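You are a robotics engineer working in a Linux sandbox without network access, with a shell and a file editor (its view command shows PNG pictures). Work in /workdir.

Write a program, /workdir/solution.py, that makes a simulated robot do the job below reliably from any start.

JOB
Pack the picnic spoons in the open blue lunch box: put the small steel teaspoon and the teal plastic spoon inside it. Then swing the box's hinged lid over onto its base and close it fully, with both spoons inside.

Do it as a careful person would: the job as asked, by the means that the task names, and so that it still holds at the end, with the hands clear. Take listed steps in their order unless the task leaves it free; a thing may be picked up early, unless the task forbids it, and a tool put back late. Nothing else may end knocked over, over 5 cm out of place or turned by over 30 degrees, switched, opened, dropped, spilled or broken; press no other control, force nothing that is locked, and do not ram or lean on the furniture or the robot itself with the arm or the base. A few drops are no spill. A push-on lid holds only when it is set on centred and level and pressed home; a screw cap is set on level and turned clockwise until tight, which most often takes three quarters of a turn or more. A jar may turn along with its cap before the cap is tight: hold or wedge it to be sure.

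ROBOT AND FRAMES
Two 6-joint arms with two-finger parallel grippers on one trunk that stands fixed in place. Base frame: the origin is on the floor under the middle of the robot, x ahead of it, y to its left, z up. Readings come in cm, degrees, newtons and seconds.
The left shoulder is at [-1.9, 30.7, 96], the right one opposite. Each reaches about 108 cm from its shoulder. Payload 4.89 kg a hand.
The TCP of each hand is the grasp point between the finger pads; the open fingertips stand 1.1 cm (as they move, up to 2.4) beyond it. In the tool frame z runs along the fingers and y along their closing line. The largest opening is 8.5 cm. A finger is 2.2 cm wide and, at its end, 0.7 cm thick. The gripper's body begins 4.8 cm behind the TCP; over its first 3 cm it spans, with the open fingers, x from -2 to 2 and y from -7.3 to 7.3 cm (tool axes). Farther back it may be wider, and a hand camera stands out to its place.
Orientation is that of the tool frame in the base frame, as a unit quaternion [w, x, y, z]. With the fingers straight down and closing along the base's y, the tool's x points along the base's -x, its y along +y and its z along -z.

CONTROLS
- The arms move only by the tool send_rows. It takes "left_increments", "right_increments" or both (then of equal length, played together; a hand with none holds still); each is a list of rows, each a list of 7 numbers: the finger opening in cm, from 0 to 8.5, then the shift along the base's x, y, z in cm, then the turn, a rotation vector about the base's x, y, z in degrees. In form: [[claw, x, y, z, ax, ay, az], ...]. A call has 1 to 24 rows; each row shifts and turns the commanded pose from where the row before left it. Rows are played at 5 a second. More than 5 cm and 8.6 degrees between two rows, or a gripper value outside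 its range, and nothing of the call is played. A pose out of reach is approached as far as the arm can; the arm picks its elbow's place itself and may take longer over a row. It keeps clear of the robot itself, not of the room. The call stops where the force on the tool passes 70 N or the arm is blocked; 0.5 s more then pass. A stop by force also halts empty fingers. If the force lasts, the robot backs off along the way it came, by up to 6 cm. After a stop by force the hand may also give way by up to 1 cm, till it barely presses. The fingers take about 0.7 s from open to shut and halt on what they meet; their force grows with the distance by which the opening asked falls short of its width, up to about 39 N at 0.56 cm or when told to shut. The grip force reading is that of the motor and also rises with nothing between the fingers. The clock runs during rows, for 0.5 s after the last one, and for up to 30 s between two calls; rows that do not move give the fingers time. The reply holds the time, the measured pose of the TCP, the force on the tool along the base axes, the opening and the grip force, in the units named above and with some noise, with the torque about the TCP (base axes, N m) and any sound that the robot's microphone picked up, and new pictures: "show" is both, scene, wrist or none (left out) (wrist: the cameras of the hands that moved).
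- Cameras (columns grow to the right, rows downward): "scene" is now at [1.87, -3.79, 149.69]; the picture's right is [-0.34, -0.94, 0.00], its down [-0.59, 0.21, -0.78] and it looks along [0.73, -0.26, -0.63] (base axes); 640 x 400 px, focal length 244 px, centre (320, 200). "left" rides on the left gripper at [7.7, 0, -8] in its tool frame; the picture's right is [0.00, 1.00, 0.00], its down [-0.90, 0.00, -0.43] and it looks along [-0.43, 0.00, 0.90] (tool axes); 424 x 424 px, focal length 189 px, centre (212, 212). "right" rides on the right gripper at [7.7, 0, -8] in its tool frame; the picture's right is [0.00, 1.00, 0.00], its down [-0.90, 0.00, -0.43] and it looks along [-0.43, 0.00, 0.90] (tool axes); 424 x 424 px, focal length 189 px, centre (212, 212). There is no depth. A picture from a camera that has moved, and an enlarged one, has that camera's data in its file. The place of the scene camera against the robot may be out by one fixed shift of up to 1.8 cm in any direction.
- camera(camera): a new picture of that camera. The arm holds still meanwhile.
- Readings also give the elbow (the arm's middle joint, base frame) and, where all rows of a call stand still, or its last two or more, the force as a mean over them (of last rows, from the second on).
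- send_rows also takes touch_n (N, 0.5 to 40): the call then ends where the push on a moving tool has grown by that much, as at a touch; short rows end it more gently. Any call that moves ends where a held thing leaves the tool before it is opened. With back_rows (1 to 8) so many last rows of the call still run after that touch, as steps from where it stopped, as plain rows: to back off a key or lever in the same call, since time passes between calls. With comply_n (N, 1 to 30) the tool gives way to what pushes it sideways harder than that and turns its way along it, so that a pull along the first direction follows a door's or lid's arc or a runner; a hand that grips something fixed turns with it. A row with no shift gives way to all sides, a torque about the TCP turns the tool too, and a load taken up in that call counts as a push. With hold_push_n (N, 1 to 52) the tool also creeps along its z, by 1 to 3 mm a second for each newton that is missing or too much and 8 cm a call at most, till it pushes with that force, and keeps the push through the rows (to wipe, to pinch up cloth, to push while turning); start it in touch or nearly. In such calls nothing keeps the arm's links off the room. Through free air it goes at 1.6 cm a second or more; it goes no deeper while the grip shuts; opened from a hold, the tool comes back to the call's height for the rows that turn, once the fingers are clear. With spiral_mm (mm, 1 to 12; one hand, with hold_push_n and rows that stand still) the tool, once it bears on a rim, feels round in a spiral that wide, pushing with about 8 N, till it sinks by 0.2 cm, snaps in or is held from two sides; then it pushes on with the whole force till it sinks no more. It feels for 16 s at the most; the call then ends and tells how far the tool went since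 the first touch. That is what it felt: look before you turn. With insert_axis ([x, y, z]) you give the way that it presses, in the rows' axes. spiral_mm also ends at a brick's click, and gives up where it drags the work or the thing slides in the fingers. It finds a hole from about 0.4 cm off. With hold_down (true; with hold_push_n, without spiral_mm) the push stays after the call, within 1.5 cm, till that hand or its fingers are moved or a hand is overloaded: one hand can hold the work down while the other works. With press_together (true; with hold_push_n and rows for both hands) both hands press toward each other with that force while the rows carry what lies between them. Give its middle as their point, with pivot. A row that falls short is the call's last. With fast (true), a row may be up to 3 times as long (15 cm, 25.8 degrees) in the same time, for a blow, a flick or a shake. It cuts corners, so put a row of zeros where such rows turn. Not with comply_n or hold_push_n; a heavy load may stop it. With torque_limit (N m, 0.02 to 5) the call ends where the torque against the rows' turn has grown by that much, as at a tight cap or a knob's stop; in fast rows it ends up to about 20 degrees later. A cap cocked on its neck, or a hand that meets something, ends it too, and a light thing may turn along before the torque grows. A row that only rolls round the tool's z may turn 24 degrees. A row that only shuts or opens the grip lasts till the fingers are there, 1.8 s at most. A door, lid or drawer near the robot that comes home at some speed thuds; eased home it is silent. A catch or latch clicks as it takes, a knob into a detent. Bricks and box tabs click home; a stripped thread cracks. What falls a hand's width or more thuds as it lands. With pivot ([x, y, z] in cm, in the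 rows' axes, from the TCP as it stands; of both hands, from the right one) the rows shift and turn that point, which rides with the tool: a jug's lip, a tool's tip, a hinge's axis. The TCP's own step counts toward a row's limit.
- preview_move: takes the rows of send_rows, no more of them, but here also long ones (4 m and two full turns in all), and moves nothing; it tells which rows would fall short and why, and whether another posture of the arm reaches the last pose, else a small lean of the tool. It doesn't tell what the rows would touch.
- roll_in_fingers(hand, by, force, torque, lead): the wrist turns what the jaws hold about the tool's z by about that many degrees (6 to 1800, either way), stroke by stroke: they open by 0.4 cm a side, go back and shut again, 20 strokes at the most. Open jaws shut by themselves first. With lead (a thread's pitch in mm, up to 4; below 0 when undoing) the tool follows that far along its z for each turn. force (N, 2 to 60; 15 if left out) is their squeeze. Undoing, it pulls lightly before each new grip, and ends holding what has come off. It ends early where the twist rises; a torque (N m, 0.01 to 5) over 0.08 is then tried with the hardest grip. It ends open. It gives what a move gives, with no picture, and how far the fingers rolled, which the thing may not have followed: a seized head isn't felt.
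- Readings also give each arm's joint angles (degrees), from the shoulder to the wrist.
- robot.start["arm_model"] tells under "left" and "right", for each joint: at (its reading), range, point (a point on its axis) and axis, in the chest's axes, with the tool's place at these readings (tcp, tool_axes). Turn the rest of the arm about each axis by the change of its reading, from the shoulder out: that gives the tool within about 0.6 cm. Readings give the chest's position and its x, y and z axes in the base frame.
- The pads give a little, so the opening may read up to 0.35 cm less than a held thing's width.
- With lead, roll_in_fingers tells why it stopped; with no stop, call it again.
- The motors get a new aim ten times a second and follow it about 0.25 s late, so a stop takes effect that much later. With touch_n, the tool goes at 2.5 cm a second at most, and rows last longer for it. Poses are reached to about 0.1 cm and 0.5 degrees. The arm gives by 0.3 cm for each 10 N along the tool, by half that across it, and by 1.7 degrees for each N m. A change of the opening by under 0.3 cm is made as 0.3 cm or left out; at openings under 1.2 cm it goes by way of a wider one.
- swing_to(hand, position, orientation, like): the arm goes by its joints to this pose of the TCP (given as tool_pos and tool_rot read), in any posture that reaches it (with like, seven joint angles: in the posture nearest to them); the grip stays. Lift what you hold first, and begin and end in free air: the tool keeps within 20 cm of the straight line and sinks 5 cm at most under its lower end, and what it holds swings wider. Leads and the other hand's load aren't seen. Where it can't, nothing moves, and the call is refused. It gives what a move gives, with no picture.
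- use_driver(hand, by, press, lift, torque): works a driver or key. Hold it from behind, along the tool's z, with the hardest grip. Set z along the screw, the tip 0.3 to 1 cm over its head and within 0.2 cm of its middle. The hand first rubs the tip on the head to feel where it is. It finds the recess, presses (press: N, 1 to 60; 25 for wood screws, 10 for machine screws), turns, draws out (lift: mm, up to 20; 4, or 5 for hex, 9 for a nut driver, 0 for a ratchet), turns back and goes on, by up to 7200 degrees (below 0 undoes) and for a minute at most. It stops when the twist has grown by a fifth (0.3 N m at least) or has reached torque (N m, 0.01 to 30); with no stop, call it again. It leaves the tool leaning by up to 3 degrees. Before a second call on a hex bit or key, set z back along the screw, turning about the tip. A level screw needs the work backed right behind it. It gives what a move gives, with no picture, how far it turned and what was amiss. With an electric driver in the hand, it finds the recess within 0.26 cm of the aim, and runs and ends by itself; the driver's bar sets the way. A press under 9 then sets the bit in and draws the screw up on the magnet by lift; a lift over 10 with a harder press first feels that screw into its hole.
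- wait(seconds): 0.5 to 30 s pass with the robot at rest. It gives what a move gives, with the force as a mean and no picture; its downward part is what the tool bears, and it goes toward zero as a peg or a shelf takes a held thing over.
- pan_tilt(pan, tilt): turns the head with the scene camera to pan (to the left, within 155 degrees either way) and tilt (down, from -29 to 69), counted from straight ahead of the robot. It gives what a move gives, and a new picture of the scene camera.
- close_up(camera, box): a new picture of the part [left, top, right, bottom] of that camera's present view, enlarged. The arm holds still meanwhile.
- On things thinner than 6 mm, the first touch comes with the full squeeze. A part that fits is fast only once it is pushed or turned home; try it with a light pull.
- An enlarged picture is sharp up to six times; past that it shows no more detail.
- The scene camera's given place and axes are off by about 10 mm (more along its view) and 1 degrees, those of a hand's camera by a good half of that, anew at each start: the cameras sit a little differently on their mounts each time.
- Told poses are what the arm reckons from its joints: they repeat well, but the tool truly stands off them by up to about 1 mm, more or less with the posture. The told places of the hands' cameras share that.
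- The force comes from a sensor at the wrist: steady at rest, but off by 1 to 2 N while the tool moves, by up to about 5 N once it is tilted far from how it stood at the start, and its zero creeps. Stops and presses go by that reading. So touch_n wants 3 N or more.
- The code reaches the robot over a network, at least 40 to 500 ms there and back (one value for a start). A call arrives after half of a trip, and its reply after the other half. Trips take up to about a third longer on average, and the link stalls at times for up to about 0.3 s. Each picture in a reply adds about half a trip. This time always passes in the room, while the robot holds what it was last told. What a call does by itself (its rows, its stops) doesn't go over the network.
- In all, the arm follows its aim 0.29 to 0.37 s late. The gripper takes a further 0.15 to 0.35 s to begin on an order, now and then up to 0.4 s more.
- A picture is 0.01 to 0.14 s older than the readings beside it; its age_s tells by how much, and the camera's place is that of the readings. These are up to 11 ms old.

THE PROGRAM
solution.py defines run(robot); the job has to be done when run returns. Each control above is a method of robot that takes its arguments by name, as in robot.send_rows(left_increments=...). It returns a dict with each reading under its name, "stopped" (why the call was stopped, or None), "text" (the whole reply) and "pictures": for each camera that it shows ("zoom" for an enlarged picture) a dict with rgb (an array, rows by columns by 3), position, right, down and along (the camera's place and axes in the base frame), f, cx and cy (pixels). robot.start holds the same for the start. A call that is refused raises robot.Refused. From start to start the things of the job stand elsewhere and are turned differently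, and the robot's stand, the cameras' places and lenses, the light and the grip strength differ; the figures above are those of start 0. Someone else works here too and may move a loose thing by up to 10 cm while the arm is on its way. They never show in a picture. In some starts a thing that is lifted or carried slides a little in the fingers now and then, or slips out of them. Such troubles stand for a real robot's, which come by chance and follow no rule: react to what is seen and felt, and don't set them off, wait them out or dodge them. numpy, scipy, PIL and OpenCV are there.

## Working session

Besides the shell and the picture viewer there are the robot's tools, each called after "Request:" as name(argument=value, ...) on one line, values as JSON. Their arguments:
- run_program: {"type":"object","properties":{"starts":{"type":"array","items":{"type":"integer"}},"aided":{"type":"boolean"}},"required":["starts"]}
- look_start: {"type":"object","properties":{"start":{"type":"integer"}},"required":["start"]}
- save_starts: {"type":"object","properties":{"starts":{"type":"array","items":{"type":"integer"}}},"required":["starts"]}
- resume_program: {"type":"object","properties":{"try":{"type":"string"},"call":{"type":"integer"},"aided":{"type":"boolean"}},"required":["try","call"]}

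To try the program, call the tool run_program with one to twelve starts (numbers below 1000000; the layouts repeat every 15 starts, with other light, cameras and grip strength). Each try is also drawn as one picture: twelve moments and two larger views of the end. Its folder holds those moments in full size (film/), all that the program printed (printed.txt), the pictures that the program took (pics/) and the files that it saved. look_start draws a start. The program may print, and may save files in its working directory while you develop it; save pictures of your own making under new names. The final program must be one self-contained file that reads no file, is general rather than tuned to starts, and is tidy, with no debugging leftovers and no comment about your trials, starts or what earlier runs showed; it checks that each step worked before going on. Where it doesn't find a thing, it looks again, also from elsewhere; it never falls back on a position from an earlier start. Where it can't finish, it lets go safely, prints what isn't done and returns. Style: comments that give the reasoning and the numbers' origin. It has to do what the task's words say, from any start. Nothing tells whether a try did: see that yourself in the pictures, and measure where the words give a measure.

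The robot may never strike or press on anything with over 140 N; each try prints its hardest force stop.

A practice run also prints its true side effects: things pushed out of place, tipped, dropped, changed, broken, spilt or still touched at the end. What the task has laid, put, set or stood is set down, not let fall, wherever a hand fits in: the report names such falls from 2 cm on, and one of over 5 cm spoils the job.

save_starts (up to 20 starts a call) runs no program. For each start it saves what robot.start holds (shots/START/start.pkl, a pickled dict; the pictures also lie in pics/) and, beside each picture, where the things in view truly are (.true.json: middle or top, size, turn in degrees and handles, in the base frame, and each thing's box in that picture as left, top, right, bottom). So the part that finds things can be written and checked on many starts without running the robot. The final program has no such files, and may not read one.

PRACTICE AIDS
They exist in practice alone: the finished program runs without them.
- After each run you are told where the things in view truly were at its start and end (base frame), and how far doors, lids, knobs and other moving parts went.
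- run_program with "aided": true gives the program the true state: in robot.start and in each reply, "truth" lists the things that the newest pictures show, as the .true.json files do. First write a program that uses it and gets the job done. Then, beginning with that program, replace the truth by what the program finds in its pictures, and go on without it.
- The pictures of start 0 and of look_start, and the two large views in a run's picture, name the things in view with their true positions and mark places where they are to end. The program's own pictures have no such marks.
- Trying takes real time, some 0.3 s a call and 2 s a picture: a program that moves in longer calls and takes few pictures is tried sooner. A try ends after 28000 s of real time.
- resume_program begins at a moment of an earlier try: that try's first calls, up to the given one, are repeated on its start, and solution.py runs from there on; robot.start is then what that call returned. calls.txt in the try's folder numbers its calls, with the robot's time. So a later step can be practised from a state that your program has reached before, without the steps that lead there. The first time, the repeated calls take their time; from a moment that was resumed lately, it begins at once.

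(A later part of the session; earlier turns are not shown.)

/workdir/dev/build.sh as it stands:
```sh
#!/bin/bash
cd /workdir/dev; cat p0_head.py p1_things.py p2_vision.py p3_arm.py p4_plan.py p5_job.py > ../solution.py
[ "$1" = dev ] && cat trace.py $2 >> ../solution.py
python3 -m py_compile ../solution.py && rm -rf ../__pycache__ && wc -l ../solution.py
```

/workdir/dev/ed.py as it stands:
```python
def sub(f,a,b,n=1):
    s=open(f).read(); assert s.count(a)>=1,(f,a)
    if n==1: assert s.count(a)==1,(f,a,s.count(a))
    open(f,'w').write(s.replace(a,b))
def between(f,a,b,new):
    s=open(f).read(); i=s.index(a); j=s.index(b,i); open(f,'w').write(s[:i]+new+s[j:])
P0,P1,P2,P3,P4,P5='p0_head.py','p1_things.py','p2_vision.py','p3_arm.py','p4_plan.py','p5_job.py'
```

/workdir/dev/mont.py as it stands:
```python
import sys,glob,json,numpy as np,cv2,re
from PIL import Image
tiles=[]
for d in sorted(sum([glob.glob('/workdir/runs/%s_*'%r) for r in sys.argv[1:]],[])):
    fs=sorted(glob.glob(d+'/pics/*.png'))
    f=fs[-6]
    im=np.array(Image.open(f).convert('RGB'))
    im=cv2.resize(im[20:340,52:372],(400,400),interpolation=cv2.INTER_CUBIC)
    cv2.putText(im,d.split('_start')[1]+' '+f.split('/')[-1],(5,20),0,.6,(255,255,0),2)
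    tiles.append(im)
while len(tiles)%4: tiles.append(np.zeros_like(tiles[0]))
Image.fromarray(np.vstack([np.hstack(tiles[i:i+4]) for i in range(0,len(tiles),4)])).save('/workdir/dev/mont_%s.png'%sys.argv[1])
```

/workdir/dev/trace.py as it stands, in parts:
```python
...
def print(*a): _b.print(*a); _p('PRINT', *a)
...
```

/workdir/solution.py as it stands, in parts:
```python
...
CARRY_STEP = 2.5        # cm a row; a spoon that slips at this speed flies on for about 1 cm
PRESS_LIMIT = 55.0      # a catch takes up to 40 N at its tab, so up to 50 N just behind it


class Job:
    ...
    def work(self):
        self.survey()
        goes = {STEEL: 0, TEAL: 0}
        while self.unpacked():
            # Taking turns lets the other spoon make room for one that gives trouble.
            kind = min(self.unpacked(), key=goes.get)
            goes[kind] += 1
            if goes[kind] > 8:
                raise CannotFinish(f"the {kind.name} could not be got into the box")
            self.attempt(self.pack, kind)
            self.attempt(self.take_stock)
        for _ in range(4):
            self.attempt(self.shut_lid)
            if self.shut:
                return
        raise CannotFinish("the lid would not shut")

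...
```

View /workdir/dev/mont_036.png

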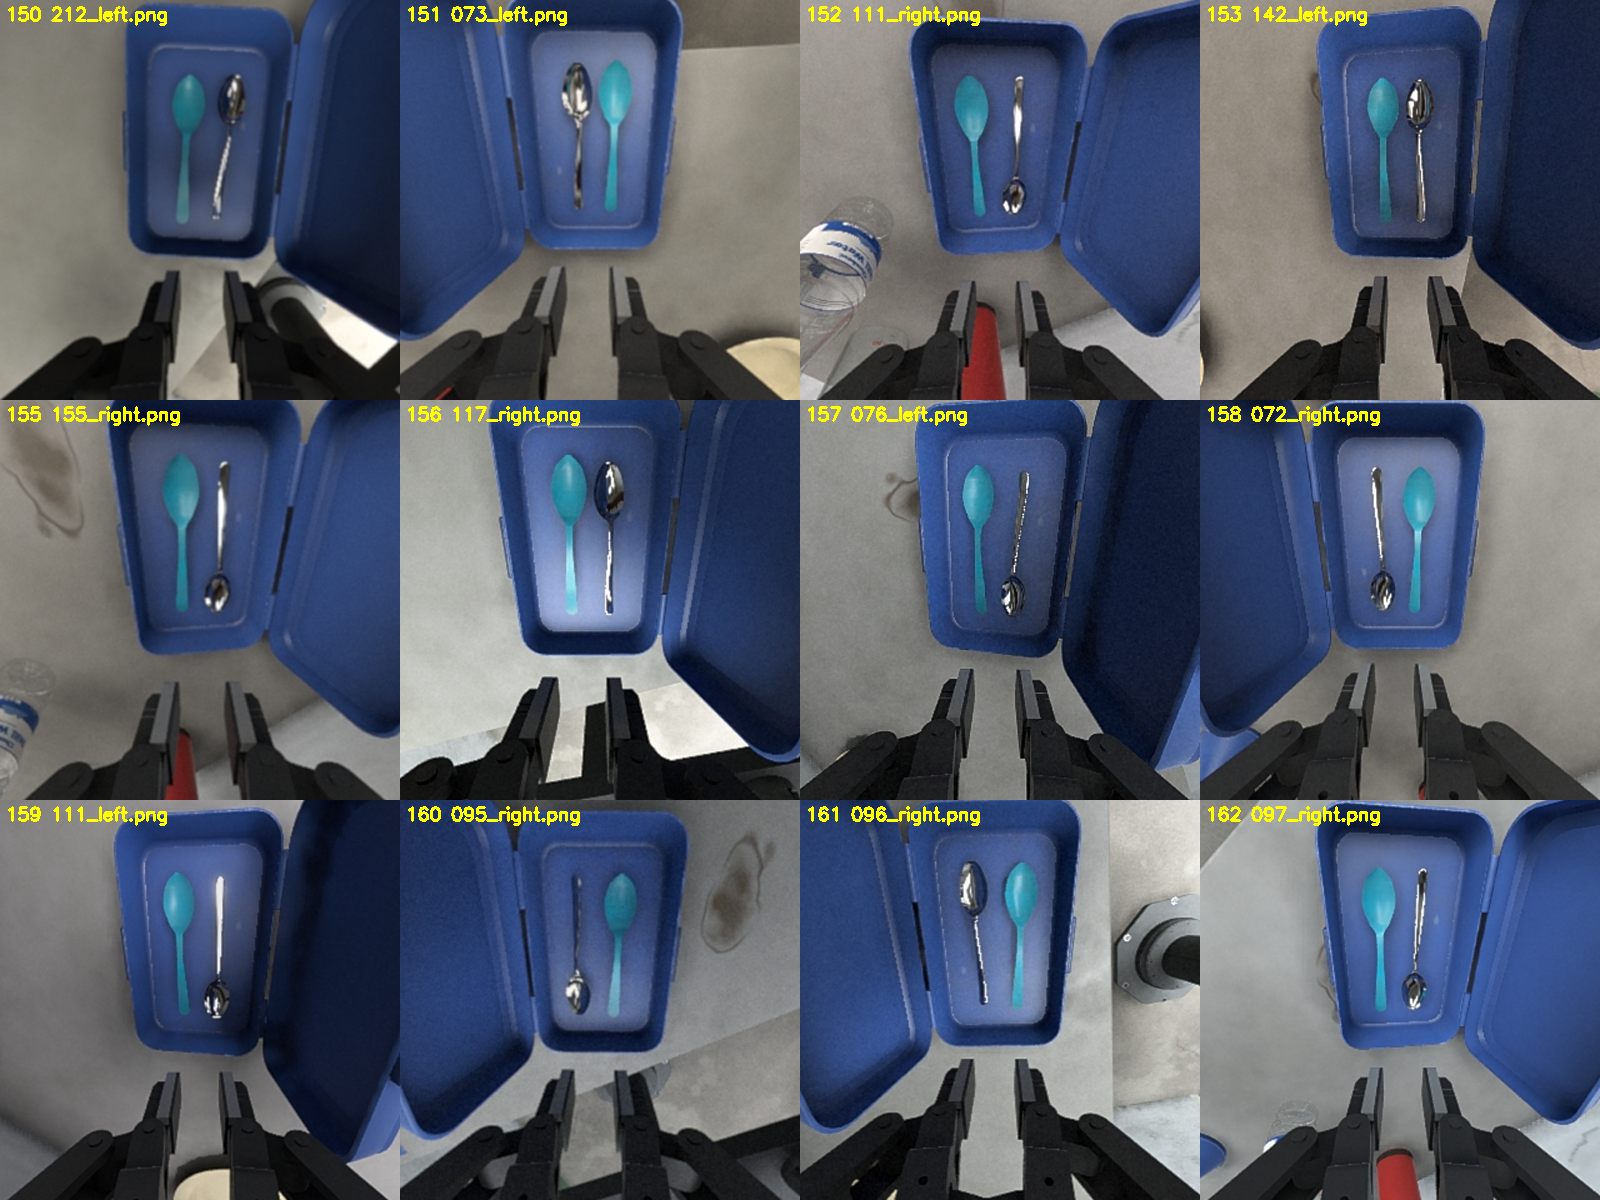

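View /workdir/dev/all.png

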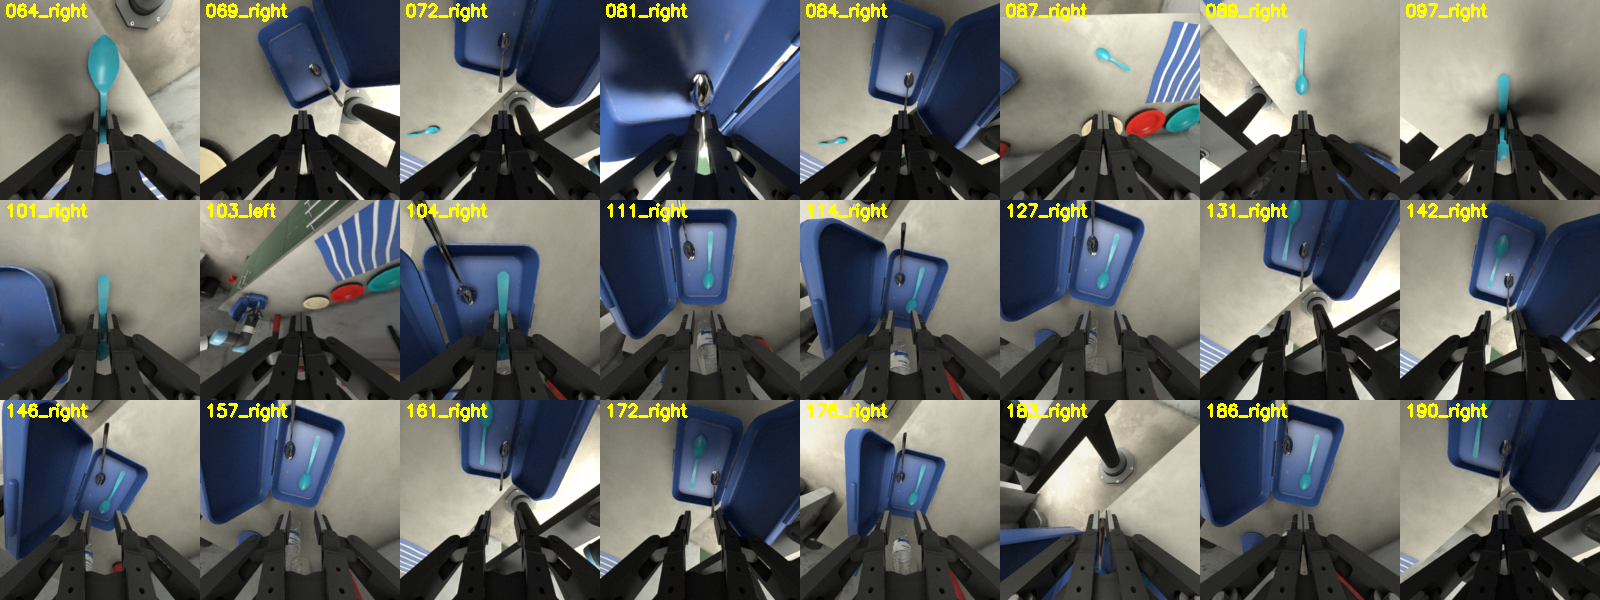

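```bash
cd /workdir/dev; paste <(grep camera ../runs/036_start150/calls.txt) <(ls ../runs/036_start150/pics/*.png | grep -v /000 | xargs -n1 basename) | awk '{printf "%s:%s ",$1,$5}'; echo; cat trace.py; cat tr.sh; ./build.sh dev
```

```text
2:002_left.png 5:006_right.png 9:011_left.png 10:012_right.png 12:015_right.png 15:018_left.png 18:022_right.png 25:031_right.png 28:035_right.png 30:037_left.png 33:042_right.png 40:052_right.png 42:055_right.png 49:064_right.png 53:069_right.png 55:072_right.png 62:081_right.png 65:084_right.png 67:087_right.png 69:089_right.png 76:097_right.png 79:101_right.png 81:103_left.png 82:104_right.png 88:111_right.png 90:114_right.png 101:127_right.png 104:131_right.png 114:142_right.png 117:146_right.png 127:157_right.png 130:161_right.png 140:172_right.png 143:176_right.png 149:183_right.png 152:186_right.png 155:190_right.png 165:201_left.png 168:205_left.png 169:206_right.png 175:212_left.png 180:218_left.png 181:219_right.png 186:224_right.png 188:226_left.png 189:227_right.png 


# ---- dev tracer
import time as _t, builtins as _b
np.set_printoptions(precision=1, suppress=True, linewidth=200)
_log = open('trace.txt', 'w', buffering=1)
def _p(*a): _b.print(*a, file=_log)
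def print(*a): _b.print(*a); _p('PRINT', *a)
def _s(x):
    if isinstance(x, Spoon): return f'{x.kind.name[:4]}{x.middle} {wrap(x.yaw):.0f} s={x.score:.2f}' + (f' tilt {x.tilt:.0f}' if x.on_rim else '')
    if isinstance(x, Box): return f'box{x.origin} {wrap(x.yaw):.1f} lid {x.lid:.0f}'
    if isinstance(x, Grasp): return f'{x.hand} at{x.at:.1f} f{x.flip} p{x.pitch}'
    if isinstance(x, Move): return f'move {x.cost:.0f} {_s(x.grasp)} r{x.pick_roll},{x.place_roll} {_s(x.place)}'
    if isinstance(x, tuple): return ' '.join(_s(y) for y in x)
    if isinstance(x, (float, np.floating)): return f'{x:.2f}'
    return str(x)
def _fn(name):
    f = globals()[name]
    def g(*a, **k):
        t = _t.process_time(); r = f(*a, **k); _p('   ', name, _s(r), f'{_t.process_time()-t:.1f}s'); return r
    globals()[name] = g
for _n in ('find_spoon', 'find_box', 'mount_error', 'outline_holds', 'find_front_edge', 'find_bottle'): _fn(_n)
def _m(name, ret=False):
    f = getattr(Job, name)
    def g(self, *a, **k):
        if not ret: _p(name, 't', self.arms.reading['time_s']); _J[1] = name
        r = f(self, *a, **k)
        if ret: _p(' ', name, '->', _s(r), _s(self.held) if self.held else '', len(self.packed), f'h={self.room.height:.2f}')
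        return r
    setattr(Job, name, g)
for _n in ('pack', 'pick', 'carry', 'put_in_box', 'put_down', 'set_down', 'swing_lid', 'search', 'view_box', 'bare_counter', 'slide'): _m(_n)
for _n in ('choose_move', 'take_stock', 'press_lid'): _m(_n, True)
import pickle as _pk
_T = {}; _views = open('views.pkl', 'wb'); _look = Arms.look
def _look2(self, hand):
    v = _look(self, hand); p = self.pose(hand); R = rotation_of(p); room = _J[0].room
    _pk.dump(dict(n=_T['n'], hand=hand, pic=dict(_T['pic']), shift=R @ self.mount[hand], gap=self.opening(hand), R=R, tcp=p[:3], step=_J[1], file='', other=self.balls(other(hand)), held=bool(_J[0].held),
        truth={k: [*x[0], *[y for y in x[1:] if y is not None]] for k, x in _T.items() if k not in ('pic', 'n')}, edge=[*room.edge, *room.inward] if room else None), _views); _views.flush()
    return v
Arms.look = _look2
_seat = Job.seat; _S = []
def _seat2(self):
    r = _seat(self); _S.append(r); _p('    seat', _s(self.held), r[0], r[1].sum()); return r
Job.seat = _seat2
_cs = Job.check_seat
def _cs2(self, gap, o):
    try: return _cs(self, gap, o)
    finally: n = _S[-1][1]; _p('    SEAT', self.held.kind.name[:4], _s(self.held), 'gap', gap, _S[-1][0], 'px', o.sum(), n.sum(), 'change %.2f' % ((o ^ n).sum() / max((o | n).sum(), 1)))
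Job.check_seat = _cs2
_J = [None, '']; _init = Job.__init__
def _init2(self, robot): _init(self, robot); _J[0] = self
Job.__init__ = _init2
class _Spy:
    def __init__(s, r): s.r = r; s.start = r.start; s.Refused = r.Refused; s.n = 0; s.last = {}
    def __getattr__(s, name):
        def f(**k):
            r = getattr(s.r, name)(**k); s.n += 1
            if name == 'send_rows':
                h = 'left' if 'left_increments' in k else 'right'
                _p(f'      #{s.n} t{r["time_s"]} {h[0]} n{len(k[h+"_increments"])}', r[h+'_tool_pos'], 'Fz', r[h+'_force'][2], 'gap', r[h+'_finger_gap'], ('STOP ' + r['stopped'][:75]) if r['stopped'] else '', r.get('heard', ''))
            else: _p(f'      #{s.n} {name} {k.get("camera")}')
            for t in r.get('truth', []):
                if t['name'] in ('teaspoon', 'teal plastic spoon', 'lunch box', 'lunch box lid'):
                    v = (t.get('top') or t.get('centre'), t.get('yaw', t.get('now')), t.get('tilt'))
                    key = t['name'] + ('T' if 'top' in t else '')
                    if s.last.get(key) != v: _p('        TRUE', key, *v)
                    s.last[key] = v
                    if _T.get(key) != v: _T[key] = v
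            if name == 'camera': _T['pic'] = r['pictures'][k['camera']]; _T['n'] = s.n
            return r
        return f
_run = run
def run(robot): return _run(_Spy(robot))
#!/bin/bash
# tr.sh run from-regex lines
grep -v "lunch boxT\|mount_error\|camera \|outline_holds True\|find_spoon teal.*s=0.00" /workdir/runs/$1/trace.txt | sed 's/^ *//; s/STOP stopped in row [0-9]* ([a-z]* hand): /STOP /; s/the force on the tool chan.*/touch/; s/ [0-9.]*s$//; s/teal plastic spoon/teal/' | cut -c1-120 | sed -n "/$2/,\$p" | head -${3:-60}
1924 ../solution.py
```

Request:
resume_program(try="036_start150", call=88, aided=true)

```text
start 150: the program ran to its end; ended at 426 s after 100 calls; force stops 0; side effects: none; picture: runs/037_start150/film.png
truly, at the start (base frame, cm): teaspoon middle [73.6, -5.1, 91.7], turned -99.0 degrees; lunch box top [69.8, -27.3, 91.4], turned 123.0 degrees; teal plastic spoon middle [58.9, 21.0, 91.7], turned -127.0 degrees; lunch box lid middle [60.4, -33.3, 102.0], turned to 105.0 degrees (shut 0.0, open 105.0); lunch box middle [69.8, -27.3, 93.1], turned 123.0 degrees; lid middle [82.7, -44.5, 112.0], turned -177.0 degrees
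truly, at the end (base frame, cm): lunch box lid middle [69.9, -27.2, 97.7], turned to -0.0 degrees (shut 0.0, open 105.0); lid middle [82.7, -44.5, 112.0], turned -177.0 degrees; lunch box middle [69.7, -27.4, 93.1], turned 123.0 degrees
truly, parts that move: lunch box lid turns from 0 (shut) to 105 (open) degrees: 105 at the start, -0 to 105 on the way, -0 at the end; top dish cupboard drawer slides from 0 (shut) to 475 (open) mm: 0 at the start, 0 to 0 on the way, 0 at the end; second dish cupboard drawer slides from 0 (shut) to 475 (open) mm: 0 at the start, 0 to 0 on the way, 0 at the end; left dish cupboard cupboard door turns from 0 (shut) to 94 (open) degrees: 0 at the start, 0 to 0 on the way, 0 at the end
Trying again: the fingers missed the steel teaspoon.
Trying again: the fingers missed the steel teaspoon.
Trying again: the steel teaspoon slipped out of the fingers.
Done: both spoons are in the lunch box and its lid is latched.
```

```bash
cd /workdir/dev; ./build.sh; grep -m3 "TRUE teaspoon\|find_box" ../runs/037_start150/trace.txt;  ./tr.sh 037_start150 "^pack" 125
```

```text
1851 ../solution.py
        TRUE teaspoon [62.2, -22.9, 94.5] -50.0 26
    find_box box[ 69.7 -27.3  92. ] 32.8 lid 108 0.92 0.5s
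    find_box box[ 70.1 -26.9  91.1] 32.6 lid 106 0.96 0.0s
pack t 217.4
search t 217.4
#15 t219.6 r n2 [45.01, -42.04, 126.04] Fz 0.9 gap 0.0  
#16 t221.7 l n6 [56.75, 23.22, 123.74] Fz 0.8 gap 0.0  
find_spoon stee[92.7  9.6 91.8] 101 s=0.35
#18 t228.3 l n7 [65.0, -0.27, 126.75] Fz 0.3 gap 0.0  
find_spoon stee[ 62.6 -22.9  94.6] -47 s=0.74 tilt 21
find_spoon teal[ 71.4 -26.1  92.2] -59 s=1.00
#20 t236.0 l n10 [45.0, 32.06, 125.99] Fz 0.1 gap 0.0  
#21 t241.8 r n22 [58.34, -18.92, 108.53] Fz -0.5 gap 0.0  
find_spoon stee[ 62.  -22.7  94.7] -46 s=0.86 tilt 22
find_spoon teal[ 70.8 -25.6  92.2] 121 s=0.45
choose_move -> move 127 right at-5.8 f180 p0 r24,12 stee[ 68.4 -28.   92.2] -57 s=0.00  0 h=91.07
pick t 241.8
#23 t252.1 r n1 [58.33, -18.93, 108.55] Fz -0.4 gap 3.2  
#24 t254.0 r n5 [64.38, -18.51, 108.55] Fz 0.1 gap 3.2  
#25 t255.9 r n5 [59.32, -18.84, 100.41] Fz 0.1 gap 3.2  
#26 t258.2 r n7 [59.34, -18.83, 98.46] Fz 0.0 gap 3.2  
#27 t259.3 r n1 [59.34, -18.86, 98.29] Fz 0.0 gap 3.2  
#28 t261.0 r n1 [59.34, -18.86, 98.28] Fz 0.2 gap 0.28  
TRUE teaspoon [61.8, -23.5, 94.8] -51.0 69
TRUE lunch box lid [60.4, -33.4, 102.0] 105.0 None
#29 t262.1 r n1 [59.33, -18.85, 98.8] Fz -0.8 gap 0.28  
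TRUE teaspoon [61.8, -23.5, 95.3] -51.0 69
#30 t263.6 r n1 [59.34, -18.84, 98.8] Fz -0.7 gap 3.2  
TRUE teaspoon [62.2, -23.2, 94.4] -50.0 26
#31 t265.8 r n6 [64.39, -18.49, 108.57] Fz -0.6 gap 3.2  
PRINT Trying again: the fingers missed the steel teaspoon.
#32 t267.8 r n5 [65.91, -23.21, 110.15] Fz -0.5 gap 3.2  
find_box box[ 69.5 -27.3  91.2] 32.7 lid 105 0.98
find_spoon stee[ 62.5 -23.7  94.3] -50 s=0.56 tilt 21
find_spoon teal[ 70.9 -26.   92.2] -58 s=0.95
take_stock -> None  1 h=91.07
pack t 267.8
#34 t276.6 r n24 [66.17, -27.08, 112.73] Fz -0.3 gap 3.2  
#35 t278.1 r n3 [66.24, -27.57, 113.06] Fz -0.2 gap 3.2  
find_spoon stee[ 62.4 -23.3  94.5] -51 s=0.82 tilt 21
choose_move -> move 133 right at-6.8 f0 p0 r-24,-8 stee[ 67.8 -28.4  92.2] -57 s=0.00  1 h=91.07
pick t 278.1
#37 t287.4 r n5 [64.29, -18.33, 108.59] Fz 0.0 gap 3.2  
#38 t289.4 r n5 [59.52, -18.34, 100.6] Fz -0.3 gap 3.2  
#39 t291.8 r n7 [59.49, -18.36, 98.54] Fz 0.2 gap 3.2  
#40 t292.9 r n1 [59.49, -18.36, 98.46] Fz 0.3 gap 3.2  
#41 t294.6 r n1 [59.49, -18.36, 98.45] Fz -0.3 gap 0.28  
TRUE teaspoon [61.7, -23.9, 94.7] -58.0 68
#42 t295.8 r n1 [59.5, -18.35, 98.92] Fz -0.3 gap 0.28  
TRUE teaspoon [61.7, -23.9, 95.1] -57.0 68
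#43 t297.3 r n1 [59.5, -18.36, 98.92] Fz -0.5 gap 3.2  
TRUE teaspoon [62.1, -23.6, 94.4] -56.0 26
#44 t299.4 r n6 [64.38, -18.39, 108.61] Fz -0.8 gap 3.2  
PRINT Trying again: the fingers missed the steel teaspoon.
#45 t301.4 r n5 [73.28, -31.37, 110.3] Fz 0.0 gap 3.2  
find_box box[ 70.  -27.3  91.1] 32.7 lid 107 0.98
find_spoon stee[ 62.7 -23.8  94.4] -53 s=0.68 tilt 21
find_spoon teal[ 71.4 -26.   92.2] -58 s=0.98
take_stock -> None  1 h=91.07
pack t 301.4
#47 t310.3 r n24 [60.84, -20.98, 112.92] Fz -0.7 gap 3.2  
#48 t311.8 r n3 [59.26, -19.7, 113.25] Fz -0.4 gap 3.2  
find_spoon stee[ 61.9 -23.4  94.7] -52 s=0.85 tilt 22
choose_move -> move 147 right at-5.8 f180 p0 r24,12 stee[ 68.3 -28.4  92.2] -57 s=0.00  1 h=91.07
pick t 311.8
#50 t321.6 r n5 [64.74, -19.54, 108.42] Fz -0.7 gap 3.2  
#51 t323.6 r n5 [59.53, -19.17, 100.56] Fz 0.2 gap 3.2  
#52 t325.9 r n7 [59.51, -19.22, 98.53] Fz 0.2 gap 3.2  
#53 t327.0 r n1 [59.51, -19.19, 98.35] Fz -0.4 gap 3.2  
#54 t328.7 r n1 [59.51, -19.19, 98.35] Fz -0.4 gap 0.92  
TRUE teaspoon [62.0, -23.7, 94.4] -53.0 29
carry t 328.7
seat right at-5.8 f180 p0 0.92 0
#56 t331.0 r n7 [59.34, -19.24, 103.43] Fz -0.1 gap 0.0 STOP the held thing left the tool; the commanded  
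TRUE teaspoon [61.3, -22.8, 94.6] -58.0 31
PRINT Trying again: the steel teaspoon slipped out of the fingers.
#57 t333.2 r n5 [66.17, -23.29, 110.19] Fz -1.0 gap 0.0  
find_box box[ 69.5 -27.3  91.2] 32.9 lid 104 0.98
find_spoon stee[ 61.7 -23.3  94.5] -57 s=0.43 tilt 24
find_spoon teal[ 70.9 -25.8  92.2] -58 s=0.95
take_stock -> None  1 h=91.07
pack t 333.2
#59 t342.1 r n24 [65.5, -27.35, 108.69] Fz 0.0 gap 0.0  
#60 t343.7 r n3 [65.44, -27.91, 108.57] Fz -0.4 gap 0.0  
find_spoon stee[ 61.5 -22.7  94.8] -54 s=0.87 tilt 23
choose_move -> move 131 right at-4.5 f0 p0 r-24,-12 stee[ 67.8 -28.4  92.2] -57 s=0.00  1 h=91.07
pick t 343.7
#62 t353.1 r n1 [65.44, -27.91, 108.57] Fz 0.0 gap 3.2  
#63 t355.0 r n5 [65.2, -19.91, 108.16] Fz -0.2 gap 3.2  
#64 t356.9 r n5 [60.13, -19.47, 100.11] Fz 0.6 gap 3.2  
#65 t359.2 r n7 [60.12, -19.5, 98.12] Fz 0.3 gap 3.2  
#66 t360.3 r n1 [60.12, -19.49, 97.98] Fz 0.3 gap 3.2  
#67 t362.0 r n1 [60.12, -19.49, 97.97] Fz 0.6 gap 0.92  
TRUE teaspoon [61.4, -22.8, 94.6] -57.0 31
carry t 362.0
seat right at-4.5 f0 p0 0.92 0
#69 t365.0 r n8 [59.8, -19.41, 105.03] Fz -0.7 gap 0.92  
TRUE teaspoon [61.1, -22.7, 101.7] -57.0 30
#70 t368.1 r n11 [65.65, -24.42, 98.57] Fz -1.0 gap 0.92  
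TRUE teaspoon [67.6, -28.4, 96.8] -59.0 4
put_in_box t 368.1
TRUE teaspoon [67.6, -28.4, 96.8] -59.0 5
set_down t 368.1
#73 t373.6 r n18 [65.65, -24.41, 93.93] Fz 1.3 gap 0.92 STOP touch
TRUE teaspoon [67.7, -28.4, 92.3] -58.0 3
TRUE lunch box [69.8, -27.3, 93.2] 123.0 0
#74 t374.7 r n1 [65.64, -24.4, 94.21] Fz -0.9 gap 0.92  
TRUE teaspoon [67.7, -28.4, 92.6] -58.0 3
#75 t376.2 r n1 [65.63, -24.4, 94.21] Fz -0.3 gap 2.2  
TRUE teaspoon [67.6, -28.3, 92.1] -58.0 0
TRUE lunch box [69.8, -27.3, 93.1] 123.0 0
#76 t378.7 r n8 [65.64, -24.41, 101.52] Fz -0.6 gap 2.2  
#77 t380.5 r n4 [72.45, -31.89, 110.36] Fz -0.5 gap 2.2  
find_box box[ 70.  -27.4  91.1] 33.0 lid 107 0.99
find_spoon stee[ 68.  -28.5  92.2] -58 s=1.00
find_spoon teal[ 71.3 -26.   92.2] -58 s=0.97
take_stock -> None  2 h=91.07
#79 t384.5 r n1 [72.45, -31.9, 110.33] Fz -0.5 gap 0.0  
swing_lid t 384.5
#80 t390.5 r n18 [56.02, -36.37, 110.97] Fz 0.3 gap 0.0  
#83 t397.2 r n24 [67.43, -28.99, 108.52] Fz -0.2 gap 0.0  
TRUE lunch box lid [70.0, -27.2, 98.0] 2.6 None
#84 t398.3 r n1 [68.09, -28.67, 108.27] Fz 0.3 gap 0.0  
#85 t399.9 r n3 [68.08, -28.7, 113.26] Fz -0.4 gap 0.0  
view_box t 399.9
#86 t401.4 r n3 [74.19, -24.89, 122.76] Fz -0.2 gap 0.0  
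find_box box[ 69.9 -27.   91.1] 32.9 lid 2 0.97
#88 t403.8 r n4 [73.87, -24.41, 106.95] Fz 0.6 gap 0.0  
```

```bash
cd /workdir/dev; cat > e.py <<'EOF'
from ed import *
sub(P5,"so up to 50 N just behind it\n","so up to 50 N just behind it\nMOST_GOES = 14          # at one spoon; enough for a few slips even if every other pinch fails\n")
sub(P5,"goes[kind] > 8","goes[kind] > MOST_GOES")
EOF
python e.py; ./build.sh; awk 'length>100' ../solution.py; python - <<'EOF'
import ast,re,collections
s=open('/workdir/solution.py').read(); t=ast.parse(s)
used=collections.Counter([n.id for n in ast.walk(t) if isinstance(n,ast.Name) and isinstance(n.ctx,ast.Load)]+[n.attr for n in ast.walk(t) if isinstance(n,ast.Attribute) and isinstance(n.ctx,ast.Load)])
defs=[n.name for n in ast.walk(t) if isinstance(n,(ast.FunctionDef,ast.ClassDef))]+[n.id for n in ast.walk(t) if isinstance(n,ast.Name) and isinstance(n.ctx,ast.Store)]+[a.asname or a.name for n in ast.walk(t) if isinstance(n,(ast.Import,ast.ImportFrom)) for a in n.names]+[n.attr for n in ast.walk(t) if isinstance(n,ast.Attribute) and isinstance(n.ctx,ast.Store)]
print('unused',{d for d in defs if not used[d]})
for f in ast.walk(t):
    if isinstance(f,ast.FunctionDef):
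        L={n.id for n in ast.walk(f) if isinstance(n,ast.Name) and isinstance(n.ctx,ast.Load)}
        u=({n.id for n in ast.walk(f) if isinstance(n,ast.Name) and isinstance(n.ctx,ast.Store)}|{a.arg for a in f.args.args})-L-{'_','self'}
        if u: print(f.name,u)
print(re.findall(r'.*(?:print|open)\(.*',s))
EOF
grep -n -B3 "^# ------" ../solution.py | cut -c1-60; mkdir -p bak7; cp p?_*.py bak7/; cp ../solution.py bak7/solution_v4.py; diff bak6/solution_v3.py ../solution.py
```

```text
1852 ../solution.py
unused {'run', '__init__', '_'}
['            print(f"Trying again: {setback}.")', '            print(f"Stopped: {trouble}.")', '    print("Not done: " + "; ".join(undone) + "." if undone']
49-    return Rotation.from_euler(axis, angle, degrees=True)
50-
51-
52:# -------------------------------------------------------
--
215-        return nearest
216-
217-
218:# ------------------------------------------------------
--
670-    return min(caps, key=lambda found: found[0])[1] if c
671-
672-
673:# ------------------------------------------------------
--
849-    return HANDS[1 - HANDS.index(hand)]
850-
851-
852:# ------------------------------------------------------
--
1317-        return best[1:]
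1318-
1319-
1320:# -----------------------------------------------------
1330a1331
> MOST_GOES = 14          # at one spoon; enough for a few slips even if every other pinch fails
1814c1815
<             if goes[kind] > 8:
---
>             if goes[kind] > MOST_GOES:
```

Request:
run_program(starts=[163,164,165,166,167,168,169,170,171,172,173,174])

```text
start 163: the program ran to its end; ended at 218 s after 95 calls; force stops 0; side effects: none; picture: runs/038_start163/film.png
truly, at the start (base frame, cm): teaspoon middle [58.9, 14.5, 91.7], turned -93.0 degrees; lunch box top [79.1, -9.7, 91.4], turned -137.0 degrees; teal plastic spoon middle [65.8, 30.6, 91.7], turned -80.0 degrees; lunch box lid middle [86.7, -17.8, 102.0], turned to 105.0 degrees (shut 0.0, open 105.0)
truly, at the end (base frame, cm): lunch box lid middle [78.9, -9.7, 97.7], turned to -0.0 degrees (shut 0.0, open 105.0); lid middle [82.4, -32.3, 112.0], turned 179.0 degrees
truly, parts that move: lunch box lid turns from 0 (shut) to 105 (open) degrees: 105 at the start, -0 to 105 on the way, -0 at the end; left dish cupboard cupboard door turns from 0 (shut) to 94 (open) degrees: 0 at the start, 0 to 0 on the way, 0 at the end; top dish cupboard drawer slides from 0 (shut) to 475 (open) mm: 0 at the start, 0 to 0 on the way, 0 at the end; second dish cupboard drawer slides from 0 (shut) to 475 (open) mm: 0 at the start, 0 to 0 on the way, 0 at the end
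Done: both spoons are in the lunch box and its lid is latched.

start 164: the program ran to its end; ended at 397 s after 134 calls; force stops 0; side effects: none; picture: runs/038_start164/film.png
truly, at the start (base frame, cm): teaspoon middle [70.3, 2.6, 91.7], turned -16.0 degrees; lunch box top [66.0, -15.4, 91.4], turned -65.0 degrees; teal plastic spoon middle [74.3, 15.5, 91.7], turned -150.0 degrees; lunch box lid middle [76.1, -10.6, 102.0], turned to 105.0 degrees (shut 0.0, open 105.0)
truly, at the end (base frame, cm): lunch box lid middle [65.8, -15.5, 97.7], turned to -0.0 degrees (shut 0.0, open 105.0); lid middle [79.4, -55.9, 112.0], turned 177.0 degrees
truly, parts that move: lunch box lid turns from 0 (shut) to 105 (open) degrees: 105 at the start, 0 to 105 on the way, -0 at the end; top dish cupboard drawer slides from 0 (shut) to 475 (open) mm: 0 at the start, 0 to 0 on the way, 0 at the end; second dish cupboard drawer slides from 0 (shut) to 475 (open) mm: 0 at the start, 0 to 0 on the way, 0 at the end; left dish cupboard cupboard door turns from 0 (shut) to 94 (open) degrees: 0 at the start, 0 to 0 on the way, 0 at the end
Trying again: the fingers missed the steel teaspoon.
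Trying again: the steel teaspoon slipped out of the fingers.
Done: both spoons are in the lunch box and its lid is latched.

start 165: the program ran to its end; ended at 241 s after 103 calls; force stops 0; side effects: none; picture: runs/038_start165/film.png
truly, at the start (base frame, cm): teaspoon middle [73.6, -5.1, 91.7], turned -99.0 degrees; lunch box top [69.8, -27.3, 91.4], turned 123.0 degrees; teal plastic spoon middle [58.9, 21.0, 91.7], turned -127.0 degrees; lunch box lid middle [60.4, -33.3, 102.0], turned to 105.0 degrees (shut 0.0, open 105.0)
truly, at the end (base frame, cm): lunch box lid middle [70.0, -27.2, 97.7], turned to -0.0 degrees (shut 0.0, open 105.0); lid middle [82.7, -44.5, 112.0], turned -177.0 degrees; lunch box middle [69.7, -27.4, 93.1], turned 123.0 degrees
truly, parts that move: lunch box lid turns from 0 (shut) to 105 (open) degrees: 105 at the start, -0 to 105 on the way, -0 at the end; left dish cupboard cupboard door turns from 0 (shut) to 94 (open) degrees: 0 at the start, 0 to 0 on the way, 0 at the end; top dish cupboard drawer slides from 0 (shut) to 475 (open) mm: 0 at the start, 0 to 0 on the way, 0 at the end; second dish cupboard drawer slides from 0 (shut) to 475 (open) mm: 0 at the start, 0 to 0 on the way, 0 at the end
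Trying again: the fingers missed the teal spoon.
Done: both spoons are in the lunch box and its lid is latched.

start 166: the program ran to its end; ended at 199 s after 96 calls; force stops 0; side effects: none; picture: runs/038_start166/film.png
truly, at the start (base frame, cm): teaspoon middle [69.4, 21.5, 91.7], turned -175.0 degrees; lunch box top [65.9, -5.2, 91.4], turned -176.0 degrees; teal plastic spoon middle [72.2, 30.4, 91.7], turned -179.0 degrees; lunch box lid middle [66.7, -16.4, 102.0], turned to 105.0 degrees (shut 0.0, open 105.0)
truly, at the end (base frame, cm): teal plastic spoon middle [65.6, -3.1, 92.1], turned -177.0 degrees; lunch box lid middle [65.8, -5.1, 97.7], turned to -0.0 degrees (shut 0.0, open 105.0)
truly, parts that move: lunch box lid turns from 0 (shut) to 105 (open) degrees: 105 at the start, -0 to 105 on the way, -0 at the end; top dish cupboard drawer slides from 0 (shut) to 475 (open) mm: 0 at the start, 0 to 0 on the way, 0 at the end; second dish cupboard drawer slides from 0 (shut) to 475 (open) mm: 0 at the start, 0 to 0 on the way, 0 at the end; left dish cupboard cupboard door turns from 0 (shut) to 94 (open) degrees: 0 at the start, 0 to 0 on the way, 0 at the end
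Trying again: the fingers missed the steel teaspoon.
Done: both spoons are in the lunch box and its lid is latched.

start 167: the program ran to its end; ended at 276 s after 95 calls; force stops 0; side effects: none; picture: runs/038_start167/film.png
truly, at the start (base frame, cm): teaspoon middle [58.4, 6.5, 91.7], turned -42.0 degrees; lunch box top [80.9, -24.5, 91.4], turned -23.0 degrees; teal plastic spoon middle [64.2, 28.6, 91.7], turned -168.0 degrees; lunch box lid middle [85.3, -14.2, 102.0], turned to 105.0 degrees (shut 0.0, open 105.0)
truly, at the end (base frame, cm): lunch box lid middle [80.8, -24.7, 97.7], turned to -0.0 degrees (shut 0.0, open 105.0); lid middle [81.0, -41.4, 112.0], turned -178.0 degrees; water bottle middle [81.0, -41.4, 101.6], turned -178.0 degrees
truly, parts that move: lunch box lid turns from 0 (shut) to 105 (open) degrees: 105 at the start, -0 to 105 on the way, -0 at the end; top dish cupboard drawer slides from 0 (shut) to 475 (open) mm: 0 at the start, 0 to 0 on the way, 0 at the end; left dish cupboard cupboard door turns from 0 (shut) to 94 (open) degrees: 0 at the start, 0 to 0 on the way, 0 at the end; second dish cupboard drawer slides from 0 (shut) to 475 (open) mm: 0 at the start, 0 to 0 on the way, 0 at the end
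Trying again: the teal spoon slipped out of the fingers.
Done: both spoons are in the lunch box and its lid is latched.

start 168: the program ran to its end; ended at 283 s after 119 calls; force stops 0; side effects: none; picture: runs/038_start168/film.png
truly, at the start (base frame, cm): teaspoon middle [72.7, 8.2, 91.7], turned 64.0 degrees; teal plastic spoon middle [81.9, 23.0, 91.7], turned -140.0 degrees; lunch box lid middle [66.2, -21.5, 102.0], turned to 105.0 degrees (shut 0.0, open 105.0)
truly, at the end (base frame, cm): lunch box lid middle [77.3, -19.0, 97.7], turned to -0.0 degrees (shut 0.0, open 105.0)
truly, parts that move: lunch box lid turns from 0 (shut) to 105 (open) degrees: 105 at the start, -0 to 105 on the way, -0 at the end; top dish cupboard drawer slides from 0 (shut) to 475 (open) mm: 0 at the start, 0 to 0 on the way, 0 at the end; left dish cupboard cupboard door turns from 0 (shut) to 94 (open) degrees: 0 at the start, 0 to 0 on the way, 0 at the end; second dish cupboard drawer slides from 0 (shut) to 475 (open) mm: 0 at the start, 0 to 0 on the way, 0 at the end
Trying again: the teal spoon slipped out of the fingers.
Trying again: the teal spoon slipped out of the fingers.
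Done: both spoons are in the lunch box and its lid is latched.

start 169: the program ran to its end; ended at 421 s after 139 calls; force stops 0; side effects: none; picture: runs/038_start169/film.png
truly, at the start (base frame, cm): teaspoon middle [91.9, 4.1, 91.7], turned -105.0 degrees; lunch box top [92.3, -13.2, 91.4], turned -11.0 degrees; teal plastic spoon middle [87.1, 21.3, 91.6], turned -6.0 degrees; lunch box lid middle [94.4, -2.3, 102.0], turned to 105.0 degrees (shut 0.0, open 105.0)
truly, at the end (base frame, cm): lunch box lid middle [92.2, -13.5, 97.7], turned to -0.0 degrees (shut 0.0, open 105.0)
truly, parts that move: lunch box lid turns from 0 (shut) to 105 (open) degrees: 105 at the start, -0 to 105 on the way, -0 at the end; top dish cupboard drawer slides from 0 (shut) to 475 (open) mm: 0 at the start, 0 to 0 on the way, 0 at the end; second dish cupboard drawer slides from 0 (shut) to 475 (open) mm: 0 at the start, 0 to 0 on the way, 0 at the end; left dish cupboard cupboard door turns from 0 (shut) to 94 (open) degrees: 0 at the start, 0 to 0 on the way, 0 at the end
Trying again: the fingers missed the steel teaspoon.
Trying again: the fingers missed the steel teaspoon.
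Done: both spoons are in the lunch box and its lid is latched.

start 170: the program ran to its end; ended at 246 s after 101 calls; force stops 0; side effects: none; picture: runs/038_start170/film.png
truly, at the start (base frame, cm): teaspoon middle [78.4, 6.6, 91.7], turned -37.0 degrees; lunch box top [89.5, -17.3, 91.4], turned -35.0 degrees; teal plastic spoon middle [69.0, 22.3, 91.7], turned 165.0 degrees; lunch box lid middle [96.0, -8.2, 102.0], turned to 105.0 degrees (shut 0.0, open 105.0)
truly, at the end (base frame, cm): lunch box lid middle [89.5, -17.5, 97.7], turned to -0.0 degrees (shut 0.0, open 105.0)
truly, parts that move: lunch box lid turns from 0 (shut) to 105 (open) degrees: 105 at the start, -0 to 105 on the way, -0 at the end; top dish cupboard drawer slides from 0 (shut) to 475 (open) mm: 0 at the start, 0 to 0 on the way, 0 at the end; second dish cupboard drawer slides from 0 (shut) to 475 (open) mm: 0 at the start, 0 to 0 on the way, 0 at the end; left dish cupboard cupboard door turns from 0 (shut) to 94 (open) degrees: 0 at the start, 0 to 0 on the way, 0 at the end
Done: both spoons are in the lunch box and its lid is latched.

start 171: the program ran to its end; ended at 194 s after 87 calls; force stops 0; side effects: none; picture: runs/038_start171/film.png
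truly, at the start (base frame, cm): teaspoon middle [59.4, 10.7, 91.7], turned -20.0 degrees; lunch box top [74.3, -16.2, 91.4], turned 165.0 degrees; teal plastic spoon middle [74.1, 13.6, 91.7], turned -62.0 degrees; lunch box lid middle [71.5, -27.0, 102.0], turned to 105.0 degrees (shut 0.0, open 105.0); lunch box middle [74.3, -16.2, 93.1], turned 165.0 degrees
truly, at the end (base frame, cm): lunch box lid middle [74.4, -15.9, 97.7], turned to -0.0 degrees (shut 0.0, open 105.0); lid middle [81.8, -44.0, 112.0], turned -177.0 degrees
truly, parts that move: lunch box lid turns from 0 (shut) to 105 (open) degrees: 105 at the start, -0 to 105 on the way, -0 at the end; top dish cupboard drawer slides from 0 (shut) to 475 (open) mm: 0 at the start, 0 to 0 on the way, 0 at the end; left dish cupboard cupboard door turns from 0 (shut) to 94 (open) degrees: 0 at the start, 0 to 0 on the way, 0 at the end; second dish cupboard drawer slides from 0 (shut) to 475 (open) mm: 0 at the start, 0 to 0 on the way, 0 at the end
Done: both spoons are in the lunch box and its lid is latched.

start 172: the program ran to its end; ended at 223 s after 113 calls; force stops 0; side effects: none; picture: runs/038_start172/film.png
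truly, at the start (base frame, cm): teaspoon middle [81.8, 1.3, 91.7], turned 166.0 degrees; teal plastic spoon middle [72.5, 22.3, 91.7], turned 107.0 degrees; lunch box lid middle [61.3, -14.0, 102.0], turned to 105.0 degrees (shut 0.0, open 105.0); lunch box middle [71.3, -19.0, 93.1], turned 64.0 degrees
truly, at the end (base frame, cm): lunch box lid middle [71.5, -19.0, 97.7], turned to -0.0 degrees (shut 0.0, open 105.0)
truly, parts that move: lunch box lid turns from 0 (shut) to 105 (open) degrees: 105 at the start, -0 to 105 on the way, -0 at the end; top dish cupboard drawer slides from 0 (shut) to 475 (open) mm: 0 at the start, 0 to 0 on the way, 0 at the end; second dish cupboard drawer slides from 0 (shut) to 475 (open) mm: 0 at the start, 0 to 0 on the way, 0 at the end; left dish cupboard cupboard door turns from 0 (shut) to 94 (open) degrees: 0 at the start, 0 to 0 on the way, 0 at the end
Trying again: the fingers missed the steel teaspoon.
Trying again: the fingers missed the steel teaspoon.
Done: both spoons are in the lunch box and its lid is latched.

start 173: the program ran to its end; ended at 141 s after 79 calls; force stops 0; side effects: none; picture: runs/038_start173/film.png
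truly, at the start (base frame, cm): teaspoon middle [70.2, 3.4, 91.7], turned -56.0 degrees; lunch box top [64.9, -26.1, 91.4], turned 142.0 degrees; teal plastic spoon middle [66.5, 14.1, 91.7], turned -180.0 degrees; lunch box lid middle [58.0, -34.9, 102.0], turned to 105.0 degrees (shut 0.0, open 105.0); lid middle [79.4, -47.6, 112.0], turned 179.0 degrees; lunch box middle [64.9, -26.1, 93.1], turned 142.0 degrees
truly, at the end (base frame, cm): lunch box lid middle [65.1, -26.0, 97.7], turned to -0.0 degrees (shut 0.0, open 105.0); lid middle [79.4, -47.6, 112.0], turned 179.0 degrees; lunch box middle [64.9, -26.2, 93.1], turned 142.0 degrees; water bottle middle [79.4, -47.6, 101.6], turned 179.0 degrees
truly, parts that move: lunch box lid turns from 0 (shut) to 105 (open) degrees: 105 at the start, -0 to 105 on the way, -0 at the end; top dish cupboard drawer slides from 0 (shut) to 475 (open) mm: 0 at the start, 0 to 0 on the way, 0 at the end; left dish cupboard cupboard door turns from 0 (shut) to 94 (open) degrees: 0 at the start, 0 to 0 on the way, 0 at the end; second dish cupboard drawer slides from 0 (shut) to 475 (open) mm: 0 at the start, 0 to 0 on the way, 0 at the end
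Done: both spoons are in the lunch box and its lid is latched.

start 174: the program ran to its end; ended at 291 s after 106 calls; force stops 0; side effects: none; picture: runs/038_start174/film.png
truly, at the start (base frame, cm): teaspoon middle [68.1, 11.3, 91.7], turned 45.0 degrees; lunch box top [75.8, -8.1, 91.4], turned 43.0 degrees; teal plastic spoon middle [81.6, 19.5, 91.7], turned -67.0 degrees; lunch box lid middle [68.2, 0.1, 102.0], turned to 105.0 degrees (shut 0.0, open 105.0)
truly, at the end (base frame, cm): lunch box lid middle [75.7, -8.3, 97.7], turned to -0.0 degrees (shut 0.0, open 105.0)
truly, parts that move: lunch box lid turns from 0 (shut) to 105 (open) degrees: 105 at the start, 0 to 105 on the way, -0 at the end; left dish cupboard cupboard door turns from 0 (shut) to 94 (open) degrees: 0 at the start, 0 to 0 on the way, 0 at the end; top dish cupboard drawer slides from 0 (shut) to 475 (open) mm: 0 at the start, 0 to 0 on the way, 0 at the end; second dish cupboard drawer slides from 0 (shut) to 475 (open) mm: 0 at the start, 0 to 0 on the way, 0 at the end
Trying again: the steel teaspoon has slid in the fingers.
Done: both spoons are in the lunch box and its lid is latched.
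```

```bash
cd /workdir/dev; python mont.py 038; python - <<'EOF'
import glob,numpy as np,cv2
from PIL import Image
rows=[]
for s in (169,172,166,164):
    T=[]
    for f in sorted(glob.glob('/workdir/runs/038_start%d/pics/*.png'%s))[9:25]:
        im=cv2.resize(np.array(Image.open(f).convert('RGB'))[20:300,72:352],(200,200),interpolation=cv2.INTER_AREA); cv2.putText(im,'%d '%s+f.split('/')[-1][:5],(5,16),0,.55,(255,255,0),2); T.append(im)
    rows+=[np.hstack(T[:8]),np.hstack(T[8:])]
Image.fromarray(np.vstack(rows)).save('all.png')
EOF
```

```text
(no output)
```

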